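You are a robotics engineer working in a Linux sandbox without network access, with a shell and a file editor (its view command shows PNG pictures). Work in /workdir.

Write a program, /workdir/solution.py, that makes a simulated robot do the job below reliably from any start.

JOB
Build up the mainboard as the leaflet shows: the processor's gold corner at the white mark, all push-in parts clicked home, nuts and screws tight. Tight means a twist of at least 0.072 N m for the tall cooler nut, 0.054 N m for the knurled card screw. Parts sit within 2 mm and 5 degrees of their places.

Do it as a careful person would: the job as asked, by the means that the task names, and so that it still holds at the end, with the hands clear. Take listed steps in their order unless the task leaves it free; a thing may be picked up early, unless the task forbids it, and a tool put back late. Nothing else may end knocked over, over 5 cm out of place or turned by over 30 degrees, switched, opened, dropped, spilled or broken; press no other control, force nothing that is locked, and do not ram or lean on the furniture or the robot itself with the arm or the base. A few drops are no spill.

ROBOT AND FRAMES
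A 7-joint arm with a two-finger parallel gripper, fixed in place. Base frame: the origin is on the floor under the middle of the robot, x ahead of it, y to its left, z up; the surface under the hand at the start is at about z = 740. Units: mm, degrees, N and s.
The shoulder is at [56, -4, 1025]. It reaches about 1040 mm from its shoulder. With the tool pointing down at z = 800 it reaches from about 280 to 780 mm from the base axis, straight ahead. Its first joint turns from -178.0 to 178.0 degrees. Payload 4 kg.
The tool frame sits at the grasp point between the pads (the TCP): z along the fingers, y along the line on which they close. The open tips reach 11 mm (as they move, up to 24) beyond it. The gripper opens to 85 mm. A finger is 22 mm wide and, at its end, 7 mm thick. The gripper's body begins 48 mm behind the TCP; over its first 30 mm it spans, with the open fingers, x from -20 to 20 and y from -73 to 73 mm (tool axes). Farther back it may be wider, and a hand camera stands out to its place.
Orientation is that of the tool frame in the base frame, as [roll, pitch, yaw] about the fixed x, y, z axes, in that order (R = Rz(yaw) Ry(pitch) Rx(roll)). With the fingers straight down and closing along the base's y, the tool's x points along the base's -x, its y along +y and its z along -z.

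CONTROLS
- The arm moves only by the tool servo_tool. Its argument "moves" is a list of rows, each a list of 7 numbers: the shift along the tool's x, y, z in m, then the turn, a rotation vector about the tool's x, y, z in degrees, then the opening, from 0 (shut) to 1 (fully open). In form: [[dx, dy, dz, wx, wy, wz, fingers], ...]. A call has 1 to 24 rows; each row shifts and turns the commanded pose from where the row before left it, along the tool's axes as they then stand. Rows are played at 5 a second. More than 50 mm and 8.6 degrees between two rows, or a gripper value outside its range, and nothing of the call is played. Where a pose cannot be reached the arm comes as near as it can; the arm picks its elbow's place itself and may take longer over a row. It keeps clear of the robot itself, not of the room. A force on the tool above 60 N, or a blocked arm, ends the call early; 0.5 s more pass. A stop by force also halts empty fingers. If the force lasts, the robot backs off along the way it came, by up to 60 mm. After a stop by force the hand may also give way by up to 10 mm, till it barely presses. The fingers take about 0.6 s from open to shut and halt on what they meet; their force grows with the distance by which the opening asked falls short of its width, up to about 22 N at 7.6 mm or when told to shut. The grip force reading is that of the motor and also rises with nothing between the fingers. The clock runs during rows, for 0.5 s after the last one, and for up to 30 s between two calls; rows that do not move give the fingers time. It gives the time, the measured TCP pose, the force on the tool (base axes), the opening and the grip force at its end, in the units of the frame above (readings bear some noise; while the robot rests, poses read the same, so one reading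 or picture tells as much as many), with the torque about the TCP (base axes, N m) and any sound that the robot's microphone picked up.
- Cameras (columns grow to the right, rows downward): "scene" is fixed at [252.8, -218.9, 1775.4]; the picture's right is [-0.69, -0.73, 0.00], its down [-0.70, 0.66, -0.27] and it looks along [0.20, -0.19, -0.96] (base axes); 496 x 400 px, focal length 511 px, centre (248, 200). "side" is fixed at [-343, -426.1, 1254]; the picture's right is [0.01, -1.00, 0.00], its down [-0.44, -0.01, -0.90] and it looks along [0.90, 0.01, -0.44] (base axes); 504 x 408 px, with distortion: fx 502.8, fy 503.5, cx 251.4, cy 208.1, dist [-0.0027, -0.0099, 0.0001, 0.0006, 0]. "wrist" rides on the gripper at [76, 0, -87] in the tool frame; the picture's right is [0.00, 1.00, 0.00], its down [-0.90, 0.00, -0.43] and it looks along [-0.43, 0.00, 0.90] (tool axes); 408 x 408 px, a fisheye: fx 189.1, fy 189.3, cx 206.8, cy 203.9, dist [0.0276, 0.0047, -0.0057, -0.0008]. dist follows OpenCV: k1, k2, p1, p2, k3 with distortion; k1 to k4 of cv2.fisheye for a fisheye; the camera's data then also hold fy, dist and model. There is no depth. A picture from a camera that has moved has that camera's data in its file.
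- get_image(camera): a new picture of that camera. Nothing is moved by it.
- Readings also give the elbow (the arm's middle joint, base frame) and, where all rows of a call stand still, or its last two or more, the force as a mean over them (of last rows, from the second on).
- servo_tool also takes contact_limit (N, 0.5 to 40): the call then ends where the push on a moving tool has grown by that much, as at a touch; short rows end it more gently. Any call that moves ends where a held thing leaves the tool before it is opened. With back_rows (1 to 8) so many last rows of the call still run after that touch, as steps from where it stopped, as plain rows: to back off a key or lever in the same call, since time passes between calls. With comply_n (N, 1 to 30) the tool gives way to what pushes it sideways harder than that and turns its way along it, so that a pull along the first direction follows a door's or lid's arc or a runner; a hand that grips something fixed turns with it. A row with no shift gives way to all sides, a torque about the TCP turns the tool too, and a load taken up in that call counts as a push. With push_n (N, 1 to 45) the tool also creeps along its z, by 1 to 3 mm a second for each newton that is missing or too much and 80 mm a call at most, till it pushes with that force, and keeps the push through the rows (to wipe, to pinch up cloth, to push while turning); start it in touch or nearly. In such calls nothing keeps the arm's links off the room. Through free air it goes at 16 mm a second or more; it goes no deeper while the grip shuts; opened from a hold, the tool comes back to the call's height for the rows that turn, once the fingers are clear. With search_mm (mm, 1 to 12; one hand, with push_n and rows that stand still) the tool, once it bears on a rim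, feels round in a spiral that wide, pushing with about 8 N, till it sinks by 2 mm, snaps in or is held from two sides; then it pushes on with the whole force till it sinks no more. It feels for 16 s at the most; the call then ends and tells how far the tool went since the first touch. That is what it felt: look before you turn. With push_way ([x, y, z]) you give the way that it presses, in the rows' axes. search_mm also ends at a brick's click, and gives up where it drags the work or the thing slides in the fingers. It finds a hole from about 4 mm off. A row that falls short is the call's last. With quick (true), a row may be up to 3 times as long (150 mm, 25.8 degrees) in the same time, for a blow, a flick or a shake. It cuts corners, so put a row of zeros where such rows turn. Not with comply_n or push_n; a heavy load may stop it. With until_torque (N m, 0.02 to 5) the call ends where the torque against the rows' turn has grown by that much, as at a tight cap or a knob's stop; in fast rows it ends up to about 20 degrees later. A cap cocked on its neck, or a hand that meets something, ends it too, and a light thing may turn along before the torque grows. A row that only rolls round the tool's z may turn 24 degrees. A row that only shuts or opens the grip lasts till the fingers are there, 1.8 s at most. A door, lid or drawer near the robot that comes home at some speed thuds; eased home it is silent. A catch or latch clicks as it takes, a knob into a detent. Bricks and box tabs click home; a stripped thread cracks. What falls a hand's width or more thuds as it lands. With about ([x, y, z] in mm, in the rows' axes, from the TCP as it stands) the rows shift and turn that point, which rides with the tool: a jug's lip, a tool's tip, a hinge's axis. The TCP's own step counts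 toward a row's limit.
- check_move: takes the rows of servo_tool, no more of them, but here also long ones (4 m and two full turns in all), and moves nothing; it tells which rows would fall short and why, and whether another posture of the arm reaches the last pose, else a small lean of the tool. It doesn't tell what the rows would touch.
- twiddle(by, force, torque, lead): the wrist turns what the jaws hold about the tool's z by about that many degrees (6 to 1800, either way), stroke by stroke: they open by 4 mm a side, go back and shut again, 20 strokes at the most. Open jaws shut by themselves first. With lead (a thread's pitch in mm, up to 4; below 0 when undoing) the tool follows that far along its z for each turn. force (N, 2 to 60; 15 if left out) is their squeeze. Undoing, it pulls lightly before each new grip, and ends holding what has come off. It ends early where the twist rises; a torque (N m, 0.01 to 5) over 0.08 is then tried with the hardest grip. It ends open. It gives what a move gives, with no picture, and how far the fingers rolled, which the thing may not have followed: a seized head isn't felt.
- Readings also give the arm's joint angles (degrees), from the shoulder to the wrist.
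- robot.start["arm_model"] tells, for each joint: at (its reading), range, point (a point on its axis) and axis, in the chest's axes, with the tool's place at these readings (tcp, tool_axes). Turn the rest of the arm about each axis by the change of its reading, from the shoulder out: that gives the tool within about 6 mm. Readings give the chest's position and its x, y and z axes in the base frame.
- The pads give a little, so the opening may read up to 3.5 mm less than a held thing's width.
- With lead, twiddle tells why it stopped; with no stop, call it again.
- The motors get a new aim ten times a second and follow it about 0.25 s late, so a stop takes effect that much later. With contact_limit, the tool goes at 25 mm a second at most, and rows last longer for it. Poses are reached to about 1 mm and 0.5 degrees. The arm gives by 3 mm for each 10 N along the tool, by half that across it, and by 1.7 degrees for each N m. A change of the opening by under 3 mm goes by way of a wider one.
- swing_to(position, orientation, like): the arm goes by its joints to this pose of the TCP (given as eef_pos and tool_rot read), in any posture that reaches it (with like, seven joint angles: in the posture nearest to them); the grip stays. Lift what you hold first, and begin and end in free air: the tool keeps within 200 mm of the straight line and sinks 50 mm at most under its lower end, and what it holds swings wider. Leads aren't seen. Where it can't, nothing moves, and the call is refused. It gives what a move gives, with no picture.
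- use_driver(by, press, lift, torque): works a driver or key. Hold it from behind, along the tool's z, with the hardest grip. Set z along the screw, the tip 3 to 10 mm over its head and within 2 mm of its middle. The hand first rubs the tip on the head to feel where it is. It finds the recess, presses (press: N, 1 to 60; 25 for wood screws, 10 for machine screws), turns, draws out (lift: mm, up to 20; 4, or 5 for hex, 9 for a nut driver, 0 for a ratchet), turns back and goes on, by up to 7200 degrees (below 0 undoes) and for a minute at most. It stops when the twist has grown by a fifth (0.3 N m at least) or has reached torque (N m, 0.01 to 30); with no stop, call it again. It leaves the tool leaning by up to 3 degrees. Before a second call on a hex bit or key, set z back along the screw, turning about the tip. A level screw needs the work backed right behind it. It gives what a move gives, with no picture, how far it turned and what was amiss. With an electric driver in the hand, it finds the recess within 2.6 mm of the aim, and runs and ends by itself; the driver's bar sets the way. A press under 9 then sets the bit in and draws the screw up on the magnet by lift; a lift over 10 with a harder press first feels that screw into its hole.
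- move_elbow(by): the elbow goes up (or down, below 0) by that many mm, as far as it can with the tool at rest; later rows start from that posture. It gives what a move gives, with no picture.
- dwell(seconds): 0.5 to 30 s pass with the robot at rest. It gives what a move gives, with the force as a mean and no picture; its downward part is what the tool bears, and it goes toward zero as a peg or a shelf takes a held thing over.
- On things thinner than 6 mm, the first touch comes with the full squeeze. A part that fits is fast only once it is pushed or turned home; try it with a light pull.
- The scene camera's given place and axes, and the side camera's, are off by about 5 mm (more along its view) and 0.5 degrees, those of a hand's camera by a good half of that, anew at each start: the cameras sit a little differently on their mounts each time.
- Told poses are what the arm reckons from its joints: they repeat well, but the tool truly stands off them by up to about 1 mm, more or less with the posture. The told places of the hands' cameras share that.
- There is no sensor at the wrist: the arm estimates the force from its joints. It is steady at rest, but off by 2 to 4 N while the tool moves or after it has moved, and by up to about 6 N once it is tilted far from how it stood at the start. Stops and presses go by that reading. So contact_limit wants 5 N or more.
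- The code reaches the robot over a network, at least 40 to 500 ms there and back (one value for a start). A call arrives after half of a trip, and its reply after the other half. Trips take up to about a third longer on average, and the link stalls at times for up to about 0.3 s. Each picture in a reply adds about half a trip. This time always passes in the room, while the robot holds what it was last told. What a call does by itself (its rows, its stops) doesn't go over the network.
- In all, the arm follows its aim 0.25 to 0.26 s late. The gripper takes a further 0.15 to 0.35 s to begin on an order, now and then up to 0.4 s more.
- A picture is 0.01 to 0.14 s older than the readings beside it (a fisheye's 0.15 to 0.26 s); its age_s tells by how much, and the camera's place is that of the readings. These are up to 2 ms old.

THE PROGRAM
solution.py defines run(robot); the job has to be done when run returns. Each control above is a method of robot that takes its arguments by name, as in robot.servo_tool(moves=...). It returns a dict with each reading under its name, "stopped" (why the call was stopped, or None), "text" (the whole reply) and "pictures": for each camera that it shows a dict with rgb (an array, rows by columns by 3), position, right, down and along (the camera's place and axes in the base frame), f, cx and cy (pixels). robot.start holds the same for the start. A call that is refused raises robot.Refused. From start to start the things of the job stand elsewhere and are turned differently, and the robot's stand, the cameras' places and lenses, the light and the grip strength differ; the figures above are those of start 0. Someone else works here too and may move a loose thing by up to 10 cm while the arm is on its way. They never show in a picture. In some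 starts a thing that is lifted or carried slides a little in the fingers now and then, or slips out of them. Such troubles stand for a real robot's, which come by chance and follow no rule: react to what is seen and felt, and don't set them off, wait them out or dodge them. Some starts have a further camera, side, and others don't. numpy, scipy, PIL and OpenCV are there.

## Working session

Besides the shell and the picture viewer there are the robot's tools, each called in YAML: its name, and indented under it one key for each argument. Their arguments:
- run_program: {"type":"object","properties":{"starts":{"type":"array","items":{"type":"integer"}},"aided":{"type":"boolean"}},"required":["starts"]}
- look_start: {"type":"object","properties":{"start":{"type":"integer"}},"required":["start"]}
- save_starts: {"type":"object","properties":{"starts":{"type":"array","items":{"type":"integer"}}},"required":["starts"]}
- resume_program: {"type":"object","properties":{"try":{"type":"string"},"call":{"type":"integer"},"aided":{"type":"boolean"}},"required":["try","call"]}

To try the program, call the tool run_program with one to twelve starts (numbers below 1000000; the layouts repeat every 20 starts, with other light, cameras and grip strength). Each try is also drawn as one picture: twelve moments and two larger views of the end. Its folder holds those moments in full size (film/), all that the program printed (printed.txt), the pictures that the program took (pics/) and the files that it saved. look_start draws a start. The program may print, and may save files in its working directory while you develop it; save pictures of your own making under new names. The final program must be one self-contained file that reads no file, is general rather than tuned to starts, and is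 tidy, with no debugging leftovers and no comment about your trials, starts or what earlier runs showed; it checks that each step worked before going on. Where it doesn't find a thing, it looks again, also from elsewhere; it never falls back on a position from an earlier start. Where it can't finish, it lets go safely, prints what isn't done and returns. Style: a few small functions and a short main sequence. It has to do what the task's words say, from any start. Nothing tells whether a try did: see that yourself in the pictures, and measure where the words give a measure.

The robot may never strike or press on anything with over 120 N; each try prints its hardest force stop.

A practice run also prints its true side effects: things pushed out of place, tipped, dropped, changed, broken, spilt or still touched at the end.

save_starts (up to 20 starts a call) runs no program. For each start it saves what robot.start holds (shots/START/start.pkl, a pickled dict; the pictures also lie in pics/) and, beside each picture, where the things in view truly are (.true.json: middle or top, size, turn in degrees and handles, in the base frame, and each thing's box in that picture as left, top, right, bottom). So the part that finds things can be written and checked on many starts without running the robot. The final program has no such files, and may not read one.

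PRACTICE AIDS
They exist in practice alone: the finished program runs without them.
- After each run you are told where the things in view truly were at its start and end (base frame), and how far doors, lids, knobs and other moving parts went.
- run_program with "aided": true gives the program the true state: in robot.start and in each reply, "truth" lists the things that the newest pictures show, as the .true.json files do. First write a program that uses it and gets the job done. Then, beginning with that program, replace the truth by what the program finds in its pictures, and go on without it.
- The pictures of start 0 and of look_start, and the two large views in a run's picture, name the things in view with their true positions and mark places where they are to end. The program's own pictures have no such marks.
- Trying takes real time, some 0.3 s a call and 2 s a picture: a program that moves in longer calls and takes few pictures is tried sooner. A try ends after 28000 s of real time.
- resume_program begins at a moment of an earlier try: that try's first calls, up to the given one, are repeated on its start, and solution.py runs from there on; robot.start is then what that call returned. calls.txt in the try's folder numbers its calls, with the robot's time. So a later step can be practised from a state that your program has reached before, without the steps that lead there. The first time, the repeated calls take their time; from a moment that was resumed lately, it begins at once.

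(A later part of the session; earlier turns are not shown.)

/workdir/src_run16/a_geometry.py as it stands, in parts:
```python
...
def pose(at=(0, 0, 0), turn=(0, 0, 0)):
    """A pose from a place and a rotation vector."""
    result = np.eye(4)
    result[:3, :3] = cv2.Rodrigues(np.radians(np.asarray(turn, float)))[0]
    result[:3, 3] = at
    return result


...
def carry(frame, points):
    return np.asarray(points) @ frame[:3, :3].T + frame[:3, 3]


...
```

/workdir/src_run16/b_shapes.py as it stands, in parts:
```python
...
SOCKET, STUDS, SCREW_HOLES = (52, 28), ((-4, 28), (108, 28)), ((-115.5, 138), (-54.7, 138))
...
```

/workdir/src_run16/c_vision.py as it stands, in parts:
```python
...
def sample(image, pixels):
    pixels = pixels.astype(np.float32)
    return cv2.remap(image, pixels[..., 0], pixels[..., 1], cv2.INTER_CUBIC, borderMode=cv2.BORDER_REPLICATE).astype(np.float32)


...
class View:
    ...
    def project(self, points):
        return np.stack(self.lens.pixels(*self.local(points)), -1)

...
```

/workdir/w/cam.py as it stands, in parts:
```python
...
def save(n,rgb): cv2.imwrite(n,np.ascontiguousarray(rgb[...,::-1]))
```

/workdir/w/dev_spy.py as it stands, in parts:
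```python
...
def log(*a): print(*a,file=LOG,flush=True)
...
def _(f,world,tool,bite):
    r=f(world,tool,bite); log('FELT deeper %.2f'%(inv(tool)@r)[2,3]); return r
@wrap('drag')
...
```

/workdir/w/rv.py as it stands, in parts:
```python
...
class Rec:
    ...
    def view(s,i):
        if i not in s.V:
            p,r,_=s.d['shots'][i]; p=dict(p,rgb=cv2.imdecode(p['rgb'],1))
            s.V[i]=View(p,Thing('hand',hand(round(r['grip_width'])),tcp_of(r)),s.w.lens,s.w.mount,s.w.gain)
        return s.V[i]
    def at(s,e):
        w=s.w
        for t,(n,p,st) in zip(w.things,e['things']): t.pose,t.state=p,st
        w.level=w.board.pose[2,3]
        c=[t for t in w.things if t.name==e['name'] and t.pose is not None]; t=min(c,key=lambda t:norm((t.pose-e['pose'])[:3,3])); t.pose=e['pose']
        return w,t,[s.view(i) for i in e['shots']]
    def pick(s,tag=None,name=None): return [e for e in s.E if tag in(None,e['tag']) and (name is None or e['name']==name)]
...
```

run_program:
  starts: [100,103,104,106,107,108,109,110,111,113,114,117]
  aided: true

```text
start 100: the program ran to its end; ended at 3010 s after 1393 calls; force stops 0; side effects: none; picture: runs/016_start100/film.png
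truly, at the start (base frame, mm): processor middle [226.0, -580.0, 763.0], turned -135.0 degrees; processor heat sink middle [560.0, -167.0, 757.0], turned -136.0 degrees; coin cell middle [288.0, -528.0, 763.0], turned -135.0 degrees; beeper middle [417.0, -505.0, 758.0], turned -14.0 degrees; tall cooler nut middle [242.0, -411.0, 759.0], turned -170.0 degrees; tall cooler nut middle [180.0, -435.0, 759.0], turned 159.0 degrees; small cooler fan middle [716.0, -157.0, 747.0], turned 141.0 degrees; square chipset heat sink middle [558.0, -65.0, 748.0], turned -154.0 degrees; long regulator heat sink middle [443.0, -147.0, 751.0], turned -8.0 degrees; long memory card middle [367.0, -633.0, 763.0], turned -133.0 degrees; long memory card middle [390.0, -655.0, 763.0], turned -133.0 degrees; long memory card middle [414.0, -677.0, 763.0], turned -133.0 degrees; graphics card middle [708.0, -334.0, 785.0], turned -22.0 degrees; knurled card screw middle [321.0, -460.0, 751.0], turned -151.0 degrees; network card middle [373.0, -281.0, 761.0], turned -68.0 degrees; knurled card screw middle [287.0, -586.0, 746.0], turned 45.0 degrees
truly, at the end (base frame, mm): processor middle [357.0, -523.0, 742.0], turned -133.0 degrees; processor heat sink middle [446.0, -449.0, 778.0], turned 45.0 degrees; coin cell middle [459.0, -250.0, 756.0], turned 46.0 degrees; beeper middle [424.0, -285.0, 760.0], turned -96.0 degrees; tall cooler nut middle [486.0, -409.0, 788.0], turned -119.0 degrees; tall cooler nut middle [462.0, -440.0, 798.0], turned 45.0 degrees; small cooler fan middle [716.0, -157.0, 747.0], turned 141.0 degrees; square chipset heat sink middle [473.0, -295.0, 761.0], turned 44.0 degrees; long regulator heat sink middle [483.0, -486.0, 764.0], turned 45.0 degrees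; long memory card middle [402.0, -394.0, 768.0], turned -135.0 degrees; long memory card middle [382.0, -556.0, 748.0], turned 176.0 degrees; long memory card middle [373.0, -366.0, 767.0], turned -135.0 degrees; graphics card middle [708.0, -334.0, 785.0], turned -23.0 degrees; knurled card screw middle [321.0, -460.0, 751.0], turned -151.0 degrees; network card middle [5.0, -554.0, 749.0], turned -135.0 degrees; knurled card screw middle [287.0, -586.0, 746.0], turned 45.0 degrees
the hand missed the processor; looking again
the hand missed the processor; looking again
the part slipped out of the hand; looking again
dropped on purpose; looking again
the processor had to be drawn clear; looking again
GAVE UP processor too many
the network card is caught; looking again
dropped on purpose; looking again
the chipset sink is not where it was; looking again
dropped on purpose; looking again
the memory card had to be drawn clear; looking again
the processor had to be drawn clear; looking again
the processor had to be drawn clear; looking again
the hand missed the processor; looking again
GAVE UP memory card too many
the processor sink is not where it was; looking again
dropped on purpose; looking again
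the nut had to be drawn clear; looking again
the nut had to be drawn clear; looking again
CAP; not done: ['processor', 'memory card', 'nut', 'fan', 'network card', 'graphics card', 'screw', 'screw']
t3010

start 103: the program ran to its end; ended at 2195 s after 1010 calls; force stops 0; side effects: mb memory3 on the floor; picture: runs/016_start103/film.png
truly, at the start (base frame, mm): processor middle [56.0, -632.0, 763.0], turned -133.0 degrees; processor heat sink middle [384.0, -180.0, 757.0], turned -130.0 degrees; coin cell middle [115.0, -578.0, 763.0], turned -133.0 degrees; beeper middle [100.0, -757.0, 747.0], turned -114.0 degrees; tall cooler nut middle [57.0, -439.0, 759.0], turned -38.0 degrees; tall cooler nut middle [-58.0, -499.0, 759.0], turned -8.0 degrees; small cooler fan middle [632.0, -401.0, 747.0], turned 80.0 degrees; square chipset heat sink middle [485.0, -121.0, 748.0], turned 97.0 degrees; long regulator heat sink middle [159.0, -316.0, 751.0], turned -161.0 degrees; long memory card middle [165.0, -672.0, 763.0], turned -134.0 degrees; long memory card middle [188.0, -694.0, 763.0], turned -134.0 degrees; long memory card middle [211.0, -716.0, 763.0], turned -134.0 degrees; graphics card middle [454.0, -507.0, 751.0], turned -40.0 degrees; knurled card screw middle [98.0, -535.0, 757.0], turned -133.0 degrees; network card middle [399.0, -339.0, 758.0], turned -147.0 degrees; knurled card screw middle [68.0, -568.0, 757.0], turned -133.0 degrees
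truly, at the end (base frame, mm): processor middle [270.0, -485.0, 759.0], turned -135.0 degrees; processor heat sink middle [384.0, -180.0, 757.0], turned -130.0 degrees; coin cell middle [282.0, -285.0, 756.0], turned -85.0 degrees; beeper middle [247.0, -320.0, 760.0], turned -4.0 degrees; tall cooler nut middle [57.0, -439.0, 759.0], turned -38.0 degrees; tall cooler nut middle [-58.0, -499.0, 759.0], turned -8.0 degrees; small cooler fan middle [632.0, -401.0, 747.0], turned 80.0 degrees; square chipset heat sink middle [296.0, -330.0, 761.0], turned 45.0 degrees; long regulator heat sink middle [306.0, -521.0, 764.0], turned -135.0 degrees; long memory card middle [225.0, -430.0, 767.0], turned -135.0 degrees; long memory card middle [211.0, -416.0, 767.0], turned -135.0 degrees; long memory card middle [-34.0, -692.0, 2.0], turned -141.0 degrees; graphics card middle [454.0, -507.0, 751.0], turned -40.0 degrees; knurled card screw middle [98.0, -535.0, 757.0], turned -133.0 degrees; network card middle [399.0, -339.0, 758.0], turned -147.0 degrees; knurled card screw middle [68.0, -568.0, 757.0], turned -133.0 degrees
dropped on purpose; looking again
the coin cell is not where it was; looking again
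the hand missed the coin cell; looking again
the hand missed the coin cell; looking again
the hand missed the regulator sink; looking again
dropped on purpose; looking again
the chipset sink is not where it was; looking again
dropped on purpose; looking again
the memory card did not stay where it was put; looking again
there is no way to grasp the memory card; looking again
there is no way to grasp the memory card; looking again
there is no way to grasp the memory card; looking again
GAVE UP memory card too many
Stopped: 1.035294117647059 is not a number from 0 to 1. Not done: memory card, processor sink, nut, nut, fan, network card, graphics card, screw, screw

    ~~~~~~~~~^^^^^^^^^^^^^^^^^
  File "solution.py", line 908, in play
    self.read(self.robot.servo_tool(moves=rows[first:first + 24], **options))
              ~~~~~~~~~~~~~~~~~~~~~^^^^^^^^^^^^^^^^^^^^^^^^^^^^^^^^^^^^^^^^^
  File "solution.py", line 1969, in call
    try: r=getattr(s.robot,name)(**k); s.n+=1
           ~~~~~~~~~~~~~~~~~~~~~^^^^^
           ~~~~~~~~~~~~^^
Refused: 1.035294117647059 is not a number from 0 to 1

t2194

start 104: the program ran to its end; ended at 3001 s after 1476 calls; force stops 0; side effects: mb memory3 on the floor; picture: runs/016_start104/film.png
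truly, at the start (base frame, mm): processor middle [87.0, -675.0, 763.0], turned -135.0 degrees; processor heat sink middle [417.0, -208.0, 757.0], turned -129.0 degrees; coin cell middle [148.0, -623.0, 763.0], turned -135.0 degrees; beeper middle [51.0, -726.0, 747.0], turned 52.0 degrees; tall cooler nut middle [54.0, -514.0, 759.0], turned -57.0 degrees; tall cooler nut middle [88.0, -471.0, 759.0], turned -107.0 degrees; small cooler fan middle [572.0, -256.0, 747.0], turned 129.0 degrees; square chipset heat sink middle [674.0, -353.0, 748.0], turned -88.0 degrees; long regulator heat sink middle [278.0, -215.0, 751.0], turned 62.0 degrees; long memory card middle [157.0, -707.0, 763.0], turned -137.0 degrees; long memory card middle [179.0, -730.0, 763.0], turned -137.0 degrees; long memory card middle [201.0, -754.0, 763.0], turned -137.0 degrees; graphics card middle [303.0, -568.0, 761.0], turned -135.0 degrees; knurled card screw middle [179.0, -506.0, 754.0], turned 125.0 degrees; network card middle [232.0, -350.0, 760.0], turned -54.0 degrees; knurled card screw middle [100.0, -611.0, 757.0], turned -135.0 degrees
truly, at the end (base frame, mm): processor middle [305.0, -520.0, 759.0], turned -135.0 degrees; processor heat sink middle [305.0, -520.0, 778.0], turned -135.0 degrees; coin cell middle [317.0, -320.0, 756.0], turned -46.0 degrees; beeper middle [282.0, -356.0, 760.0], turned 139.0 degrees; tall cooler nut middle [344.0, -480.0, 788.0], turned 156.0 degrees; tall cooler nut middle [2.0, -537.0, 747.0], turned 103.0 degrees; small cooler fan middle [305.0, -520.0, 799.0], turned 45.0 degrees; square chipset heat sink middle [332.0, -366.0, 761.0], turned -135.0 degrees; long regulator heat sink middle [341.0, -557.0, 764.0], turned 45.0 degrees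; long memory card middle [232.0, -437.0, 767.0], turned -135.0 degrees; long memory card middle [246.0, -452.0, 767.0], turned -135.0 degrees; long memory card middle [442.0, -252.0, 2.0], turned 66.0 degrees; graphics card middle [404.0, -468.0, 789.0], turned -135.0 degrees; knurled card screw middle [135.0, -590.0, 760.0], turned 106.0 degrees; network card middle [468.0, -446.0, 789.0], turned -135.0 degrees; knurled card screw middle [100.0, -611.0, 757.0], turned -135.0 degrees
the part slipped out of the hand; looking again
dropped on purpose; looking again
dropped on purpose; looking again
dropped on purpose; looking again
the memory card did not stay where it was put; looking again
there is no way to grasp the memory card; looking again
dropped on purpose; looking again
the hand missed the nut; looking again
the hand missed the nut; looking again
the hand missed the nut; looking again
the hand missed the nut; looking again
GAVE UP nut too many
the screw is not where it was; looking again
dropped on purpose; looking again
CAP; not done: ['nut', 'screw', 'screw']
t3000

start 106: the program ran to its end; ended at 3003 s after 1240 calls; force stops 0; side effects: none; picture: runs/016_start106/film.png
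truly, at the start (base frame, mm): processor middle [158.0, -635.0, 763.0], turned -139.0 degrees; processor heat sink middle [528.0, -183.0, 757.0], turned -133.0 degrees; coin cell middle [223.0, -588.0, 763.0], turned -139.0 degrees; beeper middle [481.0, -446.0, 758.0], turned -69.0 degrees; tall cooler nut middle [260.0, -368.0, 759.0], turned 7.0 degrees; tall cooler nut middle [160.0, -416.0, 759.0], turned -73.0 degrees; small cooler fan middle [685.0, -185.0, 747.0], turned 80.0 degrees; square chipset heat sink middle [753.0, -287.0, 748.0], turned -144.0 degrees; long regulator heat sink middle [564.0, -69.0, 751.0], turned -41.0 degrees; long memory card middle [280.0, -680.0, 763.0], turned -131.0 degrees; long memory card middle [304.0, -701.0, 763.0], turned -131.0 degrees; long memory card middle [328.0, -723.0, 763.0], turned -131.0 degrees; graphics card middle [403.0, -461.0, 771.0], turned 129.0 degrees; knurled card screw middle [286.0, -472.0, 754.0], turned 82.0 degrees; network card middle [566.0, -356.0, 758.0], turned -135.0 degrees; knurled card screw middle [303.0, -555.0, 751.0], turned 41.0 degrees
truly, at the end (base frame, mm): processor middle [411.0, -484.0, 759.0], turned -135.0 degrees; processor heat sink middle [411.0, -483.0, 778.0], turned -135.0 degrees; coin cell middle [423.0, -285.0, 756.0], turned 46.0 degrees; beeper middle [388.0, -320.0, 760.0], turned 10.0 degrees; tall cooler nut middle [450.0, -445.0, 788.0], turned -159.0 degrees; tall cooler nut middle [371.0, -524.0, 788.0], turned -73.0 degrees; small cooler fan middle [411.0, -483.0, 799.0], turned 135.0 degrees; square chipset heat sink middle [438.0, -330.0, 761.0], turned -135.0 degrees; long regulator heat sink middle [447.0, -521.0, 764.0], turned -135.0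 degrees; long memory card middle [366.0, -430.0, 767.0], turned -135.0 degrees; long memory card middle [352.0, -416.0, 767.0], turned -135.0 degrees; long memory card middle [338.0, -402.0, 767.0], turned -135.0 degrees; graphics card middle [-59.0, -618.0, 747.0], turned -135.0 degrees; knurled card screw middle [286.0, -472.0, 754.0], turned 82.0 degrees; network card middle [508.0, -49.0, 749.0], turned -135.0 degrees; knurled card screw middle [303.0, -555.0, 751.0], turned 41.0 degrees
the hand missed the processor; looking again
dropped on purpose; looking again
the beeper had to be drawn clear; looking again
the regulator sink is not where it was; looking again
the chipset sink is not where it was; looking again
dropped on purpose; looking again
the memory card did not go home; looking again
dropped on purpose; looking again
dropped on purpose; looking again
CAP; not done: ['network card', 'graphics card', 'screw', 'screw']
t3003

start 107: the program did not end by itself; ended at 1592 s after 653 calls; force stops 0; side effects: none; picture: runs/016_start107/film.png
truly, at the start (base frame, mm): processor middle [191.0, -615.0, 763.0], turned -135.0 degrees; processor heat sink middle [507.0, -161.0, 757.0], turned -151.0 degrees; coin cell middle [252.0, -564.0, 763.0], turned -135.0 degrees; beeper middle [170.0, -470.0, 747.0], turned -138.0 degrees; tall cooler nut middle [213.0, -454.0, 759.0], turned -51.0 degrees; tall cooler nut middle [175.0, -521.0, 763.0], turned -135.0 degrees; small cooler fan middle [373.0, -238.0, 747.0], turned 15.0 degrees; square chipset heat sink middle [710.0, -422.0, 748.0], turned -145.0 degrees; long regulator heat sink middle [687.0, -172.0, 751.0], turned -16.0 degrees; long memory card middle [284.0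, -688.0, 763.0], turned -110.0 degrees; long memory card middle [314.0, -699.0, 763.0], turned -110.0 degrees; long memory card middle [344.0, -710.0, 763.0], turned -110.0 degrees; graphics card middle [538.0, -374.0, 763.0], turned 53.0 degrees; knurled card screw middle [264.0, -494.0, 751.0], turned -171.0 degrees; network card middle [704.0, -241.0, 749.0], turned -139.0 degrees; knurled card screw middle [247.0, -605.0, 757.0], turned 100.0 degrees
truly, at the end (base frame, mm): processor middle [411.0, -485.0, 759.0], turned -135.0 degrees; processor heat sink middle [507.0, -161.0, 757.0], turned -151.0 degrees; coin cell middle [274.0, -529.0, 755.0], turned -121.0 degrees; beeper middle [388.0, -320.0, 760.0], turned 172.0 degrees; tall cooler nut middle [213.0, -454.0, 759.0], turned -51.0 degrees; tall cooler nut middle [175.0, -521.0, 763.0], turned -135.0 degrees; small cooler fan middle [373.0, -238.0, 747.0], turned 15.0 degrees; square chipset heat sink middle [710.0, -422.0, 748.0], turned -145.0 degrees; long regulator heat sink middle [687.0, -172.0, 751.0], turned -16.0 degrees; long memory card middle [284.0, -688.0, 763.0], turned -110.0 degrees; long memory card middle [314.0, -699.0, 763.0], turned -110.0 degrees; long memory card middle [344.0, -710.0, 763.0], turned -110.0 degrees; graphics card middle [538.0, -374.0, 763.0], turned 53.0 degrees; knurled card screw middle [264.0, -494.0, 751.0], turned -171.0 degrees; network card middle [704.0, -241.0, 749.0], turned -139.0 degrees; knurled card screw middle [247.0, -605.0, 757.0], turned 101.0 degrees
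dropped on purpose; looking again
the coin cell had to be drawn clear; looking again
the coin cell had to be drawn clear; looking again
the coin cell had to be drawn clear; looking again

start 108: the program ran to its end; ended at 3000 s after 1316 calls; force stops 0; side effects: none; picture: runs/016_start108/film.png
truly, at the start (base frame, mm): processor middle [120.0, -615.0, 763.0], turned -135.0 degrees; processor heat sink middle [444.0, -169.0, 757.0], turned -135.0 degrees; coin cell middle [182.0, -564.0, 763.0], turned -135.0 degrees; beeper middle [-15.0, -598.0, 747.0], turned -16.0 degrees; tall cooler nut middle [83.0, -438.0, 759.0], turned 56.0 degrees; tall cooler nut middle [153.0, -423.0, 759.0], turned 148.0 degrees; small cooler fan middle [645.0, -212.0, 747.0], turned -97.0 degrees; square chipset heat sink middle [435.0, -79.0, 748.0], turned -9.0 degrees; long regulator heat sink middle [345.0, -200.0, 751.0], turned -40.0 degrees; long memory card middle [202.0, -670.0, 763.0], turned -124.0 degrees; long memory card middle [229.0, -688.0, 763.0], turned -124.0 degrees; long memory card middle [255.0, -706.0, 763.0], turned -124.0 degrees; graphics card middle [553.0, -286.0, 761.0], turned 130.0 degrees; knurled card screw middle [226.0, -532.0, 751.0], turned -177.0 degrees; network card middle [356.0, -338.0, 765.0], turned 135.0 degrees; knurled card screw middle [134.0, -552.0, 757.0], turned -135.0 degrees
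truly, at the end (base frame, mm): processor middle [340.0, -485.0, 759.0], turned -136.0 degrees; processor heat sink middle [433.0, -257.0, 757.0], turned -52.0 degrees; coin cell middle [298.0, -236.0, 742.0], turned 179.0 degrees; beeper middle [317.0, -320.0, 760.0], turned 20.0 degrees; tall cooler nut middle [83.0, -438.0, 759.0], turned 56.0 degrees; tall cooler nut middle [153.0, -423.0, 759.0], turned 148.0 degrees; small cooler fan middle [645.0, -212.0, 747.0], turned -97.0 degrees; square chipset heat sink middle [367.0, -330.0, 761.0], turned 45.0 degrees; long regulator heat sink middle [377.0, -521.0, 764.0], turned 45.0 degrees; long memory card middle [296.0, -430.0, 767.0], turned -135.0 degrees; long memory card middle [277.0, -490.0, 757.0], turned -141.0 degrees; long memory card middle [268.0, -402.0, 767.0], turned -135.0 degrees; graphics card middle [554.0, -287.0, 761.0], turned 131.0 degrees; knurled card screw middle [239.0, -544.0, 747.0], turned -131.0 degrees; network card middle [-3.0, -491.0, 749.0], turned -135.0 degrees; knurled card screw middle [134.0, -552.0, 757.0], turned -135.0 degrees
the coin cell did not go home; looking again
the coin cell had to be drawn clear; looking again
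the coin cell had to be drawn clear; looking again
the coin cell had to be drawn clear; looking again
the coin cell had to be drawn clear; looking again
GAVE UP coin cell too many
the regulator sink is not where it was; looking again
dropped on purpose; looking again
the chipset sink did not stay where it was put; looking again
the chipset sink did not go home; looking again
dropped on purpose; looking again
there is no way to grasp the memory card; looking again
there is no way to grasp the memory card; looking again
there is no way to grasp the memory card; looking again
there is no way to grasp the memory card; looking again
GAVE UP memory card too many
there is no way to grasp the memory card; looking again
CAP; not done: ['coin cell', 'memory card', 'processor sink', 'nut', 'nut', 'fan', 'network card', 'graphics card', 'screw', 'screw']
t3000

start 109: the program ran to its end; ended at 3004 s after 1476 calls; force stops 0; side effects: none; picture: runs/016_start109/film.png
truly, at the start (base frame, mm): processor middle [40.0, -641.0, 763.0], turned -130.0 degrees; processor heat sink middle [433.0, -142.0, 757.0], turned 36.0 degrees; coin cell middle [96.0, -584.0, 763.0], turned -130.0 degrees; beeper middle [320.0, -358.0, 758.0], turned 57.0 degrees; tall cooler nut middle [62.0, -437.0, 759.0], turned -173.0 degrees; tall cooler nut middle [-47.0, -489.0, 759.0], turned 22.0 degrees; small cooler fan middle [648.0, -418.0, 747.0], turned -135.0 degrees; square chipset heat sink middle [526.0, -172.0, 748.0], turned 18.0 degrees; long regulator heat sink middle [267.0, -198.0, 751.0], turned -178.0 degrees; long memory card middle [187.0, -686.0, 763.0], turned -155.0 degrees; long memory card middle [200.0, -715.0, 763.0], turned -155.0 degrees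; long memory card middle [214.0, -744.0, 763.0], turned -155.0 degrees; graphics card middle [577.0, -378.0, 747.0], turned 67.0 degrees; knurled card screw middle [77.0, -542.0, 757.0], turned -130.0 degrees; network card middle [427.0, -419.0, 756.0], turned 39.0 degrees; knurled card screw middle [48.0, -577.0, 757.0], turned -130.0 degrees
truly, at the end (base frame, mm): processor middle [269.0, -485.0, 759.0], turned -135.0 degrees; processor heat sink middle [269.0, -484.0, 778.0], turned -135.0 degrees; coin cell middle [282.0, -285.0, 756.0], turned -148.0 degrees; beeper middle [247.0, -320.0, 760.0], turned -54.0 degrees; tall cooler nut middle [309.0, -445.0, 788.0], turned 151.0 degrees; tall cooler nut middle [147.0, -515.0, 747.0], turned 70.0 degrees; small cooler fan middle [648.0, -418.0, 747.0], turned -135.0 degrees; square chipset heat sink middle [381.0, -289.0, 753.0], turned -135.0 degrees; long regulator heat sink middle [306.0, -521.0, 764.0], turned -135.0 degrees; long memory card middle [225.0, -430.0, 767.0], turned -135.0 degrees; long memory card middle [227.0, -591.0, 749.0], turned -149.0 degrees; long memory card middle [197.0, -402.0, 767.0], turned -135.0 degrees; graphics card middle [577.0, -378.0, 747.0], turned 67.0 degrees; knurled card screw middle [77.0, -542.0, 757.0], turned -130.0 degrees; network card middle [431.0, -418.0, 757.0], turned 46.0 degrees; knurled card screw middle [48.0, -577.0, 757.0], turned -130.0 degrees
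dropped on purpose; looking again
the processor had to be drawn clear; looking again
the part slipped out of the hand; looking again
the coin cell is not where it was; looking again
the hand missed the coin cell; looking again
the hand missed the coin cell; looking again
the regulator sink is not where it was; looking again
dropped on purpose; looking again
the chipset sink is not where it was; looking again
the part slipped out of the hand; looking again
the part slipped out of the hand; looking again
the hand missed the chipset sink; looking again
the hand missed the chipset sink; looking again
GAVE UP chipset sink too many
dropped on purpose; looking again
the hand missed the memory card; looking again
the hand missed the memory card; looking again
the hand missed the memory card; looking again
the hand missed the memory card; looking again
GAVE UP memory card too many
the processor sink is not where it was; looking again
dropped on purpose; looking again
the nut had to be drawn clear; looking again
CAP; not done: ['chipset sink', 'memory card', 'nut', 'fan', 'network card', 'graphics card', 'screw', 'screw']
t3004

start 110: the program did not end by itself; ended at 613 s after 294 calls; force stops 0; side effects: none; picture: runs/016_start110/film.png
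truly, at the start (base frame, mm): processor middle [144.0, -550.0, 763.0], turned -134.0 degrees; processor heat sink middle [453.0, -56.0, 757.0], turned -140.0 degrees; coin cell middle [205.0, -498.0, 763.0], turned -134.0 degrees; beeper middle [444.0, -322.0, 758.0], turned 122.0 degrees; tall cooler nut middle [206.0, -377.0, 759.0], turned -30.0 degrees; tall cooler nut middle [145.0, -321.0, 759.0], turned 71.0 degrees; small cooler fan middle [612.0, -55.0, 747.0], turned 49.0 degrees; square chipset heat sink middle [740.0, -313.0, 748.0], turned -66.0 degrees; long regulator heat sink middle [549.0, 16.0, 751.0], turned 110.0 degrees; long memory card middle [266.0, -542.0, 763.0], turned -146.0 degrees; long memory card middle [284.0, -569.0, 763.0], turned -146.0 degrees; long memory card middle [301.0, -595.0, 763.0], turned -146.0 degrees; graphics card middle [560.0, -314.0, 770.0], turned 152.0 degrees; knurled card screw middle [218.0, -444.0, 757.0], turned -5.0 degrees; network card middle [329.0, -127.0, 749.0], turned -158.0 degrees; knurled card screw middle [158.0, -487.0, 757.0], turned -134.0 degrees
truly, at the end (base frame, mm): processor middle [376.0, -379.0, 759.0], turned -135.0 degrees; processor heat sink middle [453.0, -56.0, 757.0], turned -140.0 degrees; coin cell middle [205.0, -498.0, 763.0], turned -134.0 degrees; beeper middle [354.0, -229.0, 756.0], turned 78.0 degrees; tall cooler nut middle [206.0, -377.0, 759.0], turned -30.0 degrees; tall cooler nut middle [145.0, -321.0, 759.0], turned 71.0 degrees; small cooler fan middle [612.0, -55.0, 747.0], turned 49.0 degrees; square chipset heat sink middle [740.0, -313.0, 748.0], turned -66.0 degrees; long regulator heat sink middle [549.0, 16.0, 751.0], turned 110.0 degrees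; long memory card middle [266.0, -542.0, 763.0], turned -146.0 degrees; long memory card middle [284.0, -569.0, 763.0], turned -146.0 degrees; long memory card middle [301.0, -595.0, 763.0], turned -146.0 degrees; graphics card middle [560.0, -314.0, 770.0], turned 152.0 degrees; knurled card screw middle [218.0, -444.0, 757.0], turned -6.0 degrees; network card middle [329.0, -127.0, 749.0], turned -158.0 degrees; knurled card screw middle [158.0, -487.0, 757.0], turned -134.0 degrees
dropped on purpose; looking again

start 111: the program ran to its end; ended at 2641 s after 1273 calls; force stops 0; side effects: none; picture: runs/016_start111/film.png
truly, at the start (base frame, mm): processor middle [120.0, -544.0, 763.0], turned -135.0 degrees; processor heat sink middle [453.0, -112.0, 757.0], turned -129.0 degrees; coin cell middle [182.0, -493.0, 763.0], turned -135.0 degrees; beeper middle [62.0, -366.0, 747.0], turned -145.0 degrees; tall cooler nut middle [136.0, -419.0, 763.0], turned -135.0 degrees; tall cooler nut middle [102.0, -355.0, 759.0], turned 163.0 degrees; small cooler fan middle [597.0, -129.0, 747.0], turned -126.0 degrees; square chipset heat sink middle [501.0, 2.0, 748.0], turned -132.0 degrees; long regulator heat sink middle [381.0, -74.0, 751.0], turned 24.0 degrees; long memory card middle [237.0, -620.0, 763.0], turned -113.0 degrees; long memory card middle [267.0, -632.0, 763.0], turned -113.0 degrees; long memory card middle [296.0, -645.0, 763.0], turned -113.0 degrees; graphics card middle [666.0, -316.0, 753.0], turned 137.0 degrees; knurled card screw middle [258.0, -494.0, 751.0], turned -71.0 degrees; network card middle [344.0, -195.0, 752.0], turned 110.0 degrees; knurled card screw middle [134.0, -481.0, 757.0],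 turned -135.0 degrees
truly, at the end (base frame, mm): processor middle [340.0, -414.0, 759.0], turned -135.0 degrees; processor heat sink middle [340.0, -413.0, 778.0], turned -135.0 degrees; coin cell middle [353.0, -214.0, 756.0], turned -43.0 degrees; beeper middle [317.0, -250.0, 760.0], turned -53.0 degrees; tall cooler nut middle [380.0, -374.0, 788.0], turned -175.0 degrees; tall cooler nut middle [301.0, -453.0, 788.0], turned -6.0 degrees; small cooler fan middle [340.0, -413.0, 799.0], turned 45.0 degrees; square chipset heat sink middle [367.0, -260.0, 761.0], turned -135.0 degrees; long regulator heat sink middle [377.0, -450.0, 764.0], turned -135.0 degrees; long memory card middle [296.0, -359.0, 767.0], turned -135.0 degrees; long memory card middle [282.0, -345.0, 768.0], turned -135.0 degrees; long memory card middle [268.0, -331.0, 767.0], turned -135.0 degrees; graphics card middle [439.0, -362.0, 789.0], turned -135.0 degrees; knurled card screw middle [493.0, -415.0, 834.0], turned -119.0 degrees; network card middle [504.0, -340.0, 789.0], turned -135.0 degrees; knurled card screw middle [536.0, -372.0, 834.0], turned -75.0 degrees
dropped on purpose; looking again
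dropped on purpose; looking again
dropped on purpose; looking again
dropped on purpose; looking again
dropped on purpose; looking again
the screw did not stay where it was put; looking again
the screw did not stay where it was put; looking again
t2641

start 113: the program ran to its end; ended at 3002 s after 1243 calls; force stops 0; side effects: none; picture: runs/016_start113/film.png
truly, at the start (base frame, mm): processor middle [200.0, -524.0, 763.0], turned -143.0 degrees; processor heat sink middle [562.0, -74.0, 757.0], turned -135.0 degrees; coin cell middle [268.0, -481.0, 763.0], turned -143.0 degrees; tall cooler nut middle [260.0, -265.0, 759.0], turned 94.0 degrees; tall cooler nut middle [159.0, -343.0, 759.0], turned 5.0 degrees; small cooler fan middle [528.0, -6.0, 747.0], turned 153.0 degrees; square chipset heat sink middle [714.0, -102.0, 748.0], turned 74.0 degrees; long regulator heat sink middle [401.0, -119.0, 751.0], turned -40.0 degrees; long memory card middle [319.0, -561.0, 763.0], turned -132.0 degrees; long memory card middle [343.0, -583.0, 763.0], turned -132.0 degrees; long memory card middle [366.0, -604.0, 763.0], turned -132.0 degrees; graphics card middle [402.0, -253.0, 763.0], turned 75.0 degrees; knurled card screw middle [259.0, -436.0, 757.0], turned -143.0 degrees; network card middle [504.0, -301.0, 770.0], turned -36.0 degrees; knurled card screw middle [223.0, -463.0, 757.0], turned -143.0 degrees; card rack middle [655.0, -200.0, 755.0], turned -135.0 degrees
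truly, at the end (base frame, mm): processor middle [447.0, -378.0, 759.0], turned -135.0 degrees; processor heat sink middle [436.0, -344.0, 774.0], turned -137.0 degrees; coin cell middle [394.0, -212.0, 750.0], turned -94.0 degrees; beeper middle [424.0, -214.0, 760.0], turned -31.0 degrees; tall cooler nut middle [260.0, -265.0, 759.0], turned 94.0 degrees; tall cooler nut middle [159.0, -343.0, 759.0], turned 5.0 degrees; small cooler fan middle [528.0, -6.0, 747.0], turned 153.0 degrees; square chipset heat sink middle [473.0, -224.0, 761.0], turned 45.0 degrees; long regulator heat sink middle [483.0, -415.0, 764.0], turned 45.0 degrees; long memory card middle [402.0, -324.0, 767.0], turned -135.0 degrees; long memory card middle [388.0, -310.0, 767.0], turned -135.0 degrees; long memory card middle [374.0, -296.0, 767.0], turned -135.0 degrees; graphics card middle [149.0, -663.0, 747.0], turned -20.0 degrees; knurled card screw middle [259.0, -436.0, 757.0], turned -143.0 degrees; network card middle [6.0, -480.0, 744.0], turned -135.0 degrees; knurled card screw middle [223.0, -463.0, 757.0], turned -143.0 degrees
the part slipped out of the hand; looking again
dropped on purpose; looking again
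the coin cell had to be drawn clear; looking again
the coin cell had to be drawn clear; looking again
there is no way to grasp the coin cell; looking again
there is no way to grasp the coin cell; looking again
GAVE UP coin cell too many
the regulator sink is not where it was; looking again
the chipset sink is not where it was; looking again
the chipset sink is no longer in the hand; looking again
the part slipped out of the hand; looking again
dropped on purpose; looking again
dropped on purpose; looking again
CAP; not done: ['coin cell', 'processor sink', 'nut', 'nut', 'fan', 'network card', 'graphics card', 'screw', 'screw']
t3002

start 114: the program ran to its end; ended at 3005 s after 1336 calls; force stops 0; side effects: none; picture: runs/016_start114/film.png
truly, at the start (base frame, mm): processor middle [90.0, -642.0, 763.0], turned -138.0 degrees; processor heat sink middle [465.0, -131.0, 757.0], turned 20.0 degrees; coin cell middle [154.0, -593.0, 763.0], turned -138.0 degrees; beeper middle [313.0, -554.0, 758.0], turned -57.0 degrees; tall cooler nut middle [111.0, -428.0, 759.0], turned -79.0 degrees; tall cooler nut middle [79.0, -547.0, 763.0], turned -138.0 degrees; small cooler fan middle [355.0, -205.0, 747.0], turned -177.0 degrees; square chipset heat sink middle [734.0, -321.0, 748.0], turned -96.0 degrees; long regulator heat sink middle [270.0, -262.0, 751.0], turned 75.0 degrees; long memory card middle [178.0, -678.0, 763.0], turned -127.0 degrees; long memory card middle [203.0, -698.0, 763.0], turned -127.0 degrees; long memory card middle [229.0, -717.0, 763.0], turned -127.0 degrees; graphics card middle [546.0, -295.0, 760.0], turned -64.0 degrees; knurled card screw middle [239.0, -538.0, 751.0], turned -49.0 degrees; network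 card middle [345.0, -455.0, 776.0], turned 39.0 degrees; knurled card screw middle [108.0, -579.0, 757.0], turned -138.0 degrees
truly, at the end (base frame, mm): processor middle [340.0, -485.0, 759.0], turned -135.0 degrees; processor heat sink middle [340.0, -485.0, 778.0], turned -135.0 degrees; coin cell middle [187.0, -445.0, 745.0], turned -93.0 degrees; beeper middle [317.0, -320.0, 760.0], turned -3.0 degrees; tall cooler nut middle [380.0, -445.0, 788.0], turned 152.0 degrees; tall cooler nut middle [322.0, -453.0, 758.0], turned 142.0 degrees; small cooler fan middle [355.0, -205.0, 747.0], turned -177.0 degrees; square chipset heat sink middle [367.0, -330.0, 761.0], turned 45.0 degrees; long regulator heat sink middle [377.0, -521.0, 764.0], turned 45.0 degrees; long memory card middle [295.0, -430.0, 767.0], turned -135.0 degrees; long memory card middle [225.0, -571.0, 750.0], turned -135.0 degrees; long memory card middle [267.0, -402.0, 767.0], turned -135.0 degrees; graphics card middle [546.0, -295.0, 760.0], turned -64.0 degrees; knurled card screw middle [225.0, -525.0, 747.0], turned -133.0 degrees; network card middle [4.0, -481.0, 749.0], turned -135.0 degrees; knurled card screw middle [108.0, -579.0, 757.0], turned -138.0 degrees
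dropped on purpose; looking again
the coin cell had to be drawn clear; looking again
the coin cell had to be drawn clear; looking again
the coin cell had to be drawn clear; looking again
the coin cell had to be drawn clear; looking again
GAVE UP coin cell too many
the chipset sink is not where it was; looking again
dropped on purpose; looking again
there is no way to grasp the memory card; looking again
there is no way to grasp the memory card; looking again
there is no way to grasp the memory card; looking again
there is no way to grasp the memory card; looking again
GAVE UP memory card too many
dropped on purpose; looking again
there is no way to grasp the nut; looking again
there is no way to grasp the nut; looking again
there is no way to grasp the nut; looking again
there is no way to grasp the nut; looking again
CAP; not done: ['coin cell', 'memory card', 'nut', 'fan', 'network card', 'graphics card', 'screw', 'screw']
t3005

start 117: the program ran to its end; ended at 3023 s after 1445 calls; force stops 0; side effects: mb graphics on the floor; picture: runs/016_start117/film.png
truly, at the start (base frame, mm): processor middle [194.0, -620.0, 763.0], turned -133.0 degrees; processor heat sink middle [492.0, -181.0, 757.0], turned -126.0 degrees; coin cell middle [253.0, -566.0, 763.0], turned -133.0 degrees; beeper middle [85.0, -537.0, 747.0], turned -28.0 degrees; tall cooler nut middle [151.0, -441.0, 759.0], turned -19.0 degrees; tall cooler nut middle [188.0, -420.0, 759.0], turned -178.0 degrees; small cooler fan middle [564.0, -64.0, 747.0], turned 32.0 degrees; square chipset heat sink middle [638.0, -460.0, 748.0], turned 136.0 degrees; long regulator heat sink middle [437.0, -140.0, 751.0], turned 45.0 degrees; long memory card middle [309.0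, -685.0, 763.0], turned -131.0 degrees; long memory card middle [333.0, -707.0, 763.0], turned -131.0 degrees; long memory card middle [357.0, -728.0, 763.0], turned -131.0 degrees; graphics card middle [419.0, -500.0, 776.0], turned 83.0 degrees; knurled card screw middle [283.0, -353.0, 751.0], turned -39.0 degrees; network card middle [654.0, -217.0, 753.0], turned -119.0 degrees; knurled card screw middle [206.0, -556.0, 757.0], turned -133.0 degrees
truly, at the end (base frame, mm): processor middle [411.0, -485.0, 759.0], turned -135.0 degrees; processor heat sink middle [492.0, -181.0, 757.0], turned -126.0 degrees; coin cell middle [423.0, -285.0, 756.0], turned 136.0 degrees; beeper middle [388.0, -320.0, 760.0], turned 72.0 degrees; tall cooler nut middle [151.0, -441.0, 759.0], turned -19.0 degrees; tall cooler nut middle [450.0, -445.0, 788.0], turned 14.0 degrees; small cooler fan middle [564.0, -64.0, 747.0], turned 32.0 degrees; square chipset heat sink middle [438.0, -330.0, 761.0], turned -135.0 degrees; long regulator heat sink middle [447.0, -521.0, 764.0], turned -135.0 degrees; long memory card middle [366.0, -430.0, 767.0], turned -135.0 degrees; long memory card middle [352.0, -416.0, 767.0], turned -135.0 degrees; long memory card middle [338.0, -401.0, 767.0], turned -135.0 degrees; graphics card middle [-598.0, -789.0, 7.0], turned 62.0 degrees; knurled card screw middle [283.0, -353.0, 751.0], turned -39.0 degrees; network card middle [654.0, -217.0, 753.0], turned -119.0 degrees; knurled card screw middle [206.0, -556.0, 757.0], turned -133.0 degrees
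the hand missed the processor; looking again
the hand missed the processor; looking again
dropped on purpose; looking again
the processor is no longer in the hand; looking again
the hand missed the processor; looking again
GAVE UP processor too many
the regulator sink is not where it was; looking again
the regulator sink did not stay where it was put; looking again
dropped on purpose; looking again
the part slipped out of the hand; looking again
the hand missed the processor; looking again
the hand missed the processor; looking again
the hand missed the processor; looking again
the hand missed the processor; looking again
the hand missed the processor; looking again
GAVE UP processor sink too many
dropped on purpose; looking again
CAP; not done: ['processor', 'processor sink', 'nut', 'nut', 'fan', 'network card', 'graphics card', 'screw', 'screw']
t3022
```

```bash
cd /workdir/runs
for n in 100 103 104 106 107 108 109 110 111 113 114 117; do grep -h "^FELT\|^SQUEEZE" 016_start$n/log.txt | head -5 | sed 's/FELT deeper//; s/SQUEEZE//' | tr '\n' ';'; echo " <$n"; done; for n in 107 110; do tail -3 016_start$n/log.txt | cut -c1-200; done; ls 016_start107
```

```text
 -0.50; -0.28; -0.60; -0.44; -0.73; <100
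 0.10; d-0.8 g26 w26.5 rise 1.7; d0 g0 w30.9 rise 0.3; 0.57; 0.00; <103
 0.55; 0.55; 0.26; <104
 -0.03; d-0.8 g26 w25.2 rise 2.0; d0 g0 w0.0 rise 2.5; -0.07; -0.04; <106
 0.19; -0.23; <107
 -2.40; d-0.8 g26 w25.6 rise 1.6; d0 g0 w31.0 rise 0.0; -2.17; <108
 0.31; -0.23; -0.20; -2.37; 1.28; <109
 0.17; d-0.8 g26 w25.6 rise 1.9; d0 g0 w30.8 rise 0.0; -1.33; <110
 -0.70; -1.18; <111
 -0.96; d-0.8 g26 w25.9 rise 1.9; d0 g0 w30.7 rise 0.0; -0.22; -1.12; <113
 0.01; -0.57; <114
 0.20; d-0.8 g26 w26.0 rise 2.0; d0 g0 w0.0 rise 2.8; -0.39; 0.05; <117
   #651 t1589 servo_tool 1  [207.8 -58.9 103.3] F [ 1.5  3.5 -0.7] Tz 0.07 w 85.0 j3 0 
   #652 t1591 dwell 0  [207.8 -58.9 103.3] F [ 1.4  4.  -0.1] Tz 0.1 w 85.0 j3 0 
   #653 picture 139
   #292 t611 servo_tool 21  [ -2.2 -96.7 103.3] F [1.  0.1 0.6] Tz 0.37 w 85.2 j3 -24 
   #293 t613 dwell 0  [ -2.1 -96.7 103.2] F [ 0.6 -0.2  0.5] Tz 0.38 w 85.2 j3 -24 
   #294 picture 69
calls.txt
film
film.png
log.txt
pics
printed.txt
solution.py
```

```bash
cd /workdir/runs; cat > ../w/tr.sh <<'E'
# condensed trouble story of a run dir
grep -h "^SAID\|^found\|^DROP\|^dragged\|^FLIP" $1/log.txt | sed -e 's/; looking again//; s/^SAID the /  ! /; s/^SAID //; /dropped on purpose/d; s/^found [a-z ]*/    @/; s/ cpu [0-9]*//; s/\.0\b//g; s/, /,/g; s/  */ /g; s/TRUE/T/; s/pics /p/; s/mark /m/' | cut -c1-${2:-140}
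E
for n in 100 103 104; do echo "== $n"; sh ../w/tr.sh 016_start$n; done
```

```text
== 100
 ! hand missed the processor
 @[300. -35.3 22.9] [0.02,0,1] m99 p2 T [([301,-36,23],0)]
 ! hand missed the processor
 @[302. -35. 22.9] [0.02,0.01,1] m98 p2 T [([303,-35,23],0)]
 ! part slipped out of the hand
 @[302.8 -32.4 22.9] [0.01,0.02,1] m91 p2 T [([304,-33,23],0)]
DROP processor 7 10
 @[149.7 5. 3.4] [-0.13,-0.03,0.99] m234 p18 T [([150,5,4],6)]
dragged by [16.7 24.7 -0. ]
 ! processor had to be drawn clear
GAVE UP processor too many
 ! network card is caught
 @[ -19.2 -147.5 15.8] [0.01,0.96,0.26] m184 p2 T [([-19,-147,17],75)]
DROP regulator sink 3 6
 @[-111.8 -157.9 7.5] [-0,-1,0.09] m266 p18 T [([-111,-158,8],82)]
 ! chipset sink is not where it was
 @[-341.5 -166.8 17.8] [0,1,-0.02] m255 p2 T [([-341,-167,17],90)]
DROP memory card 6 9
 @[174.5 65.9 8.3] [-0.06,1,0.07] m157 p18 T [([45,-42,28],1),([175,66,9],88),([237,166,23],0)]
dragged by [ 7.3 -7.9 0. ]
 ! memory card had to be drawn clear
 @[178.3 60.9 7.4] [-0.04,1,0.01] m201 p2 T [([45,-42,28],1),([179,61,8],88),([237,166,23],0)]
dragged by [-16.9 -28.2 0. ]
 ! processor had to be drawn clear
 @[176.5 13.5 1.9] [0.02,0.01,1] m107 p24 T [([177,13,2],0)]
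dragged by [-8.5 3.7 0. ]
 ! processor had to be drawn clear
 @[168.7 17. 2.1] [-0.03,-0,1] m145 p2 T [([168,17,2],0)]
 ! hand missed the processor
GAVE UP memory card too many
 ! processor sink is not where it was
 @[-155.2 -16.6 17.4] [-0,0.02,1] m274 p18 T [([-154,-17,17],2)]
DROP nut 14 17
 @[ 169.7 -143.6 18.6] [-0.01,0,1] m93 p34 T [([170,-144,19],0),([35,33,58],84)]
dragged by [-54.4 -1. 0. ]
 ! nut had to be drawn clear
 @[ 153.3 -143.4 6.9] [0,0.99,0.11] m43 p18 T [([154,-143,7],84),([35,33,58],84)]
dragged by [ -3.4 -12.4 0. ]
 ! nut had to be drawn clear
CAP; not done: ['processor','memory card','nut','fan','network card','graphics card','screw','screw']
t3010
== 103
DROP processor 4 7
 @[218.6 15.3 11.7] [-0.05,-0.49,0.87] m81 p18 T [([218,15,12],28)]
FLIP
 ! coin cell is not where it was
 @[ 222.1 -219.1 1. ] [0.07,-0.22,0.97] m89 p2 T [([222,-219,2],0)]
 ! hand missed the coin cell
 @[ 221.8 -218.6 0.8] [0.1,-0.18,0.98] m107 p2 T [([221,-218,2],0)]
 ! hand missed the coin cell
 @[ 222.2 -216.3 0.5] [0.02,0.01,1] m146 p2 T [([222,-216,2],0)]
 ! hand missed the regulator sink
 @[ 18.7 -178.3 16.2] [-0.06,-0.24,0.97] m99 p2 T [([9,-173,11],0)]
DROP regulator sink 11 14
 @[ 31. -17. 23.] [-0.09,0.98,0.16] m269 p18 T [([31,-17,23],81)]
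 ! chipset sink is not where it was
 @[-357.8 -76.4 9.1] [0.02,0,1] m555 p2 T [([-358,-77,8],0)]
DROP memory card 6 9
 @[158.9 37.1 13.1] [0.02,1,0.02] m170 p18 T [([45,-42,27],3),([45,-62,27],0),([159,37,14],88)]
 ! memory card did not stay where it was put
 @[ 44.6 -40.9 25. ] [0,-0.04,1] m5 p20 T [([45,-42,27],3),([45,-62,27],0),([413,-40,-738],90)]
there is no way to grasp the memory card
 @[ 45.1 -42.1 28.1] [-0.04,-0.09,0.99] m7 p20 T [([45,-42,27],3),([45,-62,27],0),([413,-40,-738],90)]
there is no way to grasp the memory card
 @[ 47.2 -38.5 26.5] [-0.01,0.13,0.99] m3 p20 T [([45,-42,27],3),([45,-62,27],0),([413,-40,-738],90)]
there is no way to grasp the memory card
GAVE UP memory card too many
Stopped: 1.035294117647059 is not a number from 0 to 1. Not done: memory card,processor sink,nut,nut,fan,network card,graphics card,screw,sc

t2194
== 104
 ! part slipped out of the hand
 @[316.7 -14.3 23.6] [0.01,0.01,1] m65 p2 T [([317,-14,23],0)]
DROP beeper 9 12
 @[168.9 -43.1 7.2] [0.02,-0.02,1] m263 p18 T [([169,-43,7],0)]
DROP chipset sink 10 13
 @[-146.2 19. 13.4] [0.15,-0.16,0.97] m298 p18 T [([-147,19,14],13)]
DROP memory card 7 10
 @[161.3 4. 17.6] [-0.06,1,-0.01] m187 p18 T [([46,-42,27],0),([45,-62,27],0),([161,4,18],90)]
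 ! memory card did not stay where it was put
 @[ 45.4 -41.7 27.7] [0,-0,1] m6 p20 T [([46,-42,27],0),([45,-62,27],0),([-234,-65,-738],90)]
there is no way to grasp the memory card
 @[ 45.4 -42.5 28.5] [-0.01,-0.05,1] m6 p20 T [([46,-42,27],0),([45,-62,27],0),([-234,-65,-738],90)]
DROP nut 3 6
 @[166.4 -96.4 7. ] [-0,1,0.1] m29 p18 T [([-4,27,48],0),([167,-96,7],84)]
 ! hand missed the nut
 @[166.3 -96.4 6.7] [-0,1,0.09] m31 p18 T [([-4,27,48],0),([167,-96,7],84)]
 ! hand missed the nut
 @[166.4 -96.3 7. ] [-0,1,0.09] m37 p18 T [([-4,27,48],0),([167,-96,7],84)]
 ! hand missed the nut
 @[166.3 -96.4 6.7] [0,1,0.09] m33 p18 T [([-4,27,48],0),([167,-96,7],84)]
 ! hand missed the nut
GAVE UP nut too many
 ! screw is not where it was
 @[154.6 -98.1 6.2] [0,1,0.01] m105 p18 T [([155,-98,6],90),([262,-52,17],0)]
DROP screw 8 11
CAP; not done: ['nut','screw','screw']
t3000
```

```bash
cd /workdir/w; export OMP_NUM_THREADS=1 OPENBLAS_NUM_THREADS=1; cat t3.py | head -20; cat > t6.py <<'E'
from rv import *
def rect(v,frame,w,h,px):
    u,t=np.meshgrid((np.arange(int(w*px))+.5)/px-w/2,h/2-(np.arange(int(h*px))+.5)/px)
    return sample(v.image,v.project(carry(frame,np.dstack([u,t,0*u]))))
if __name__=='__main__':
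    A=[];B=[]
    for run in ('016_start103','016_start104','016_start106','016_start108','016_start109','016_start111','016_start113','016_start114','016_start117','016_start100'):
        R=Rec(run); w,_,_=R.at(R.pick('stock')[0])
        for i in (11,14):
            A.append(rect(R.view(i),w.board.pose@pose((*SOCKET,18)),64,64,8))
        for e in R.pick('sits','processor')[:1]:
            w,t,V=R.at(e); B+=[rect(v,w.board.pose@pose((*SOCKET,18)),64,64,8) for v in V]
    def fin(L):
        im=(255*(np.mean(L,0)/200).clip(0,1)**.55).astype(np.uint8)
        for k in (-19,-11,11,19):
            cv2.line(im,(int(256+8*k),0),(int(256+8*k),70),(255,255,0)); cv2.line(im,(0,int(256+8*k)),(70,int(256+8*k)),(255,255,0))
        return im
    save('t.png',np.hstack([fin(A[::2]),fin(A[1::2]),fin(B)]))
E
python3 t6.py
```

```text
from rv import *
def rect(v,F,x0,x1,y0,y1,s=4):
    u,t=np.meshgrid(np.arange(x0,x1,1/s),np.arange(y1,y0,-1/s))
    im=(255*(sample(v.image,v.project(carry(F,np.dstack([u,t,0*u]))))/255).clip(0,1)**.6).astype(np.uint8)
    for x in range(int(np.ceil(x0/10))*10,int(x1),10): im[-6:,int((x-x0)*s)]=(255,255,0)
    for y in range(int(np.ceil(y0/10))*10,int(y1),10): im[min(int((y1-y)*s),len(im)-1),:6]=(255,255,0)
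    return im
if __name__=='__main__':
    R=Rec('start98'); ims=[]
    e=R.pick('again','graphics card')[0]; w,t,V=R.at(e)
    t.shape=Shape(*[(list(PAINTS)[p],r,l,h) if i!=6 else box('black',-147,-81.7,.8,12,18,57) for i,(p,r,l,h) in enumerate(zip(t.shape.paint,t.shape.rod,t.shape.low,t.shape.high))],step=2)
    for k in range(2):
        fit(t,V[-2:]+V[:3],w.others(t),(3,3,3,3,3,3)); t2=fitdims(t,V,w.others(t),show=k); t.shape=t2.shape
    for v in V[-2:]: ims.append(rect(v,t.pose@pose((0,12,0),(90,0,0)),-160,0,0,80,3.5))
    for run in ('start92','start82'):
        R=Rec(run); e=R.pick('stock')[0]; w,_,V=R.at(e); t=[p for p in w.parts if p.name=='graphics card'][0]; print(run,t.pose[2])
        ims.append(rect(near(V,t.centre(),1)[0],t.pose@pose((0,12,0),(90,0,0)),-160,0,0,80,3.5))
    im=np.vstack([np.hstack(ims[:2]),np.hstack(ims[2:])])
    R=Rec('start82'); e=R.pick('again','regulator sink')[0]; w,t,V=R.at(e); a=rect(V[-2],t.pose@pose((0,7*np.sign(t.pose[2,1]),0),(90,0,0)),-40,40,-5,30,7)
    e=R.pick('confirm','processor')[0]; w,t,V=R.at(e); b=rect(V[0],t.pose@pose((0,0,4.8)),-20,20,-20,15,7)
```

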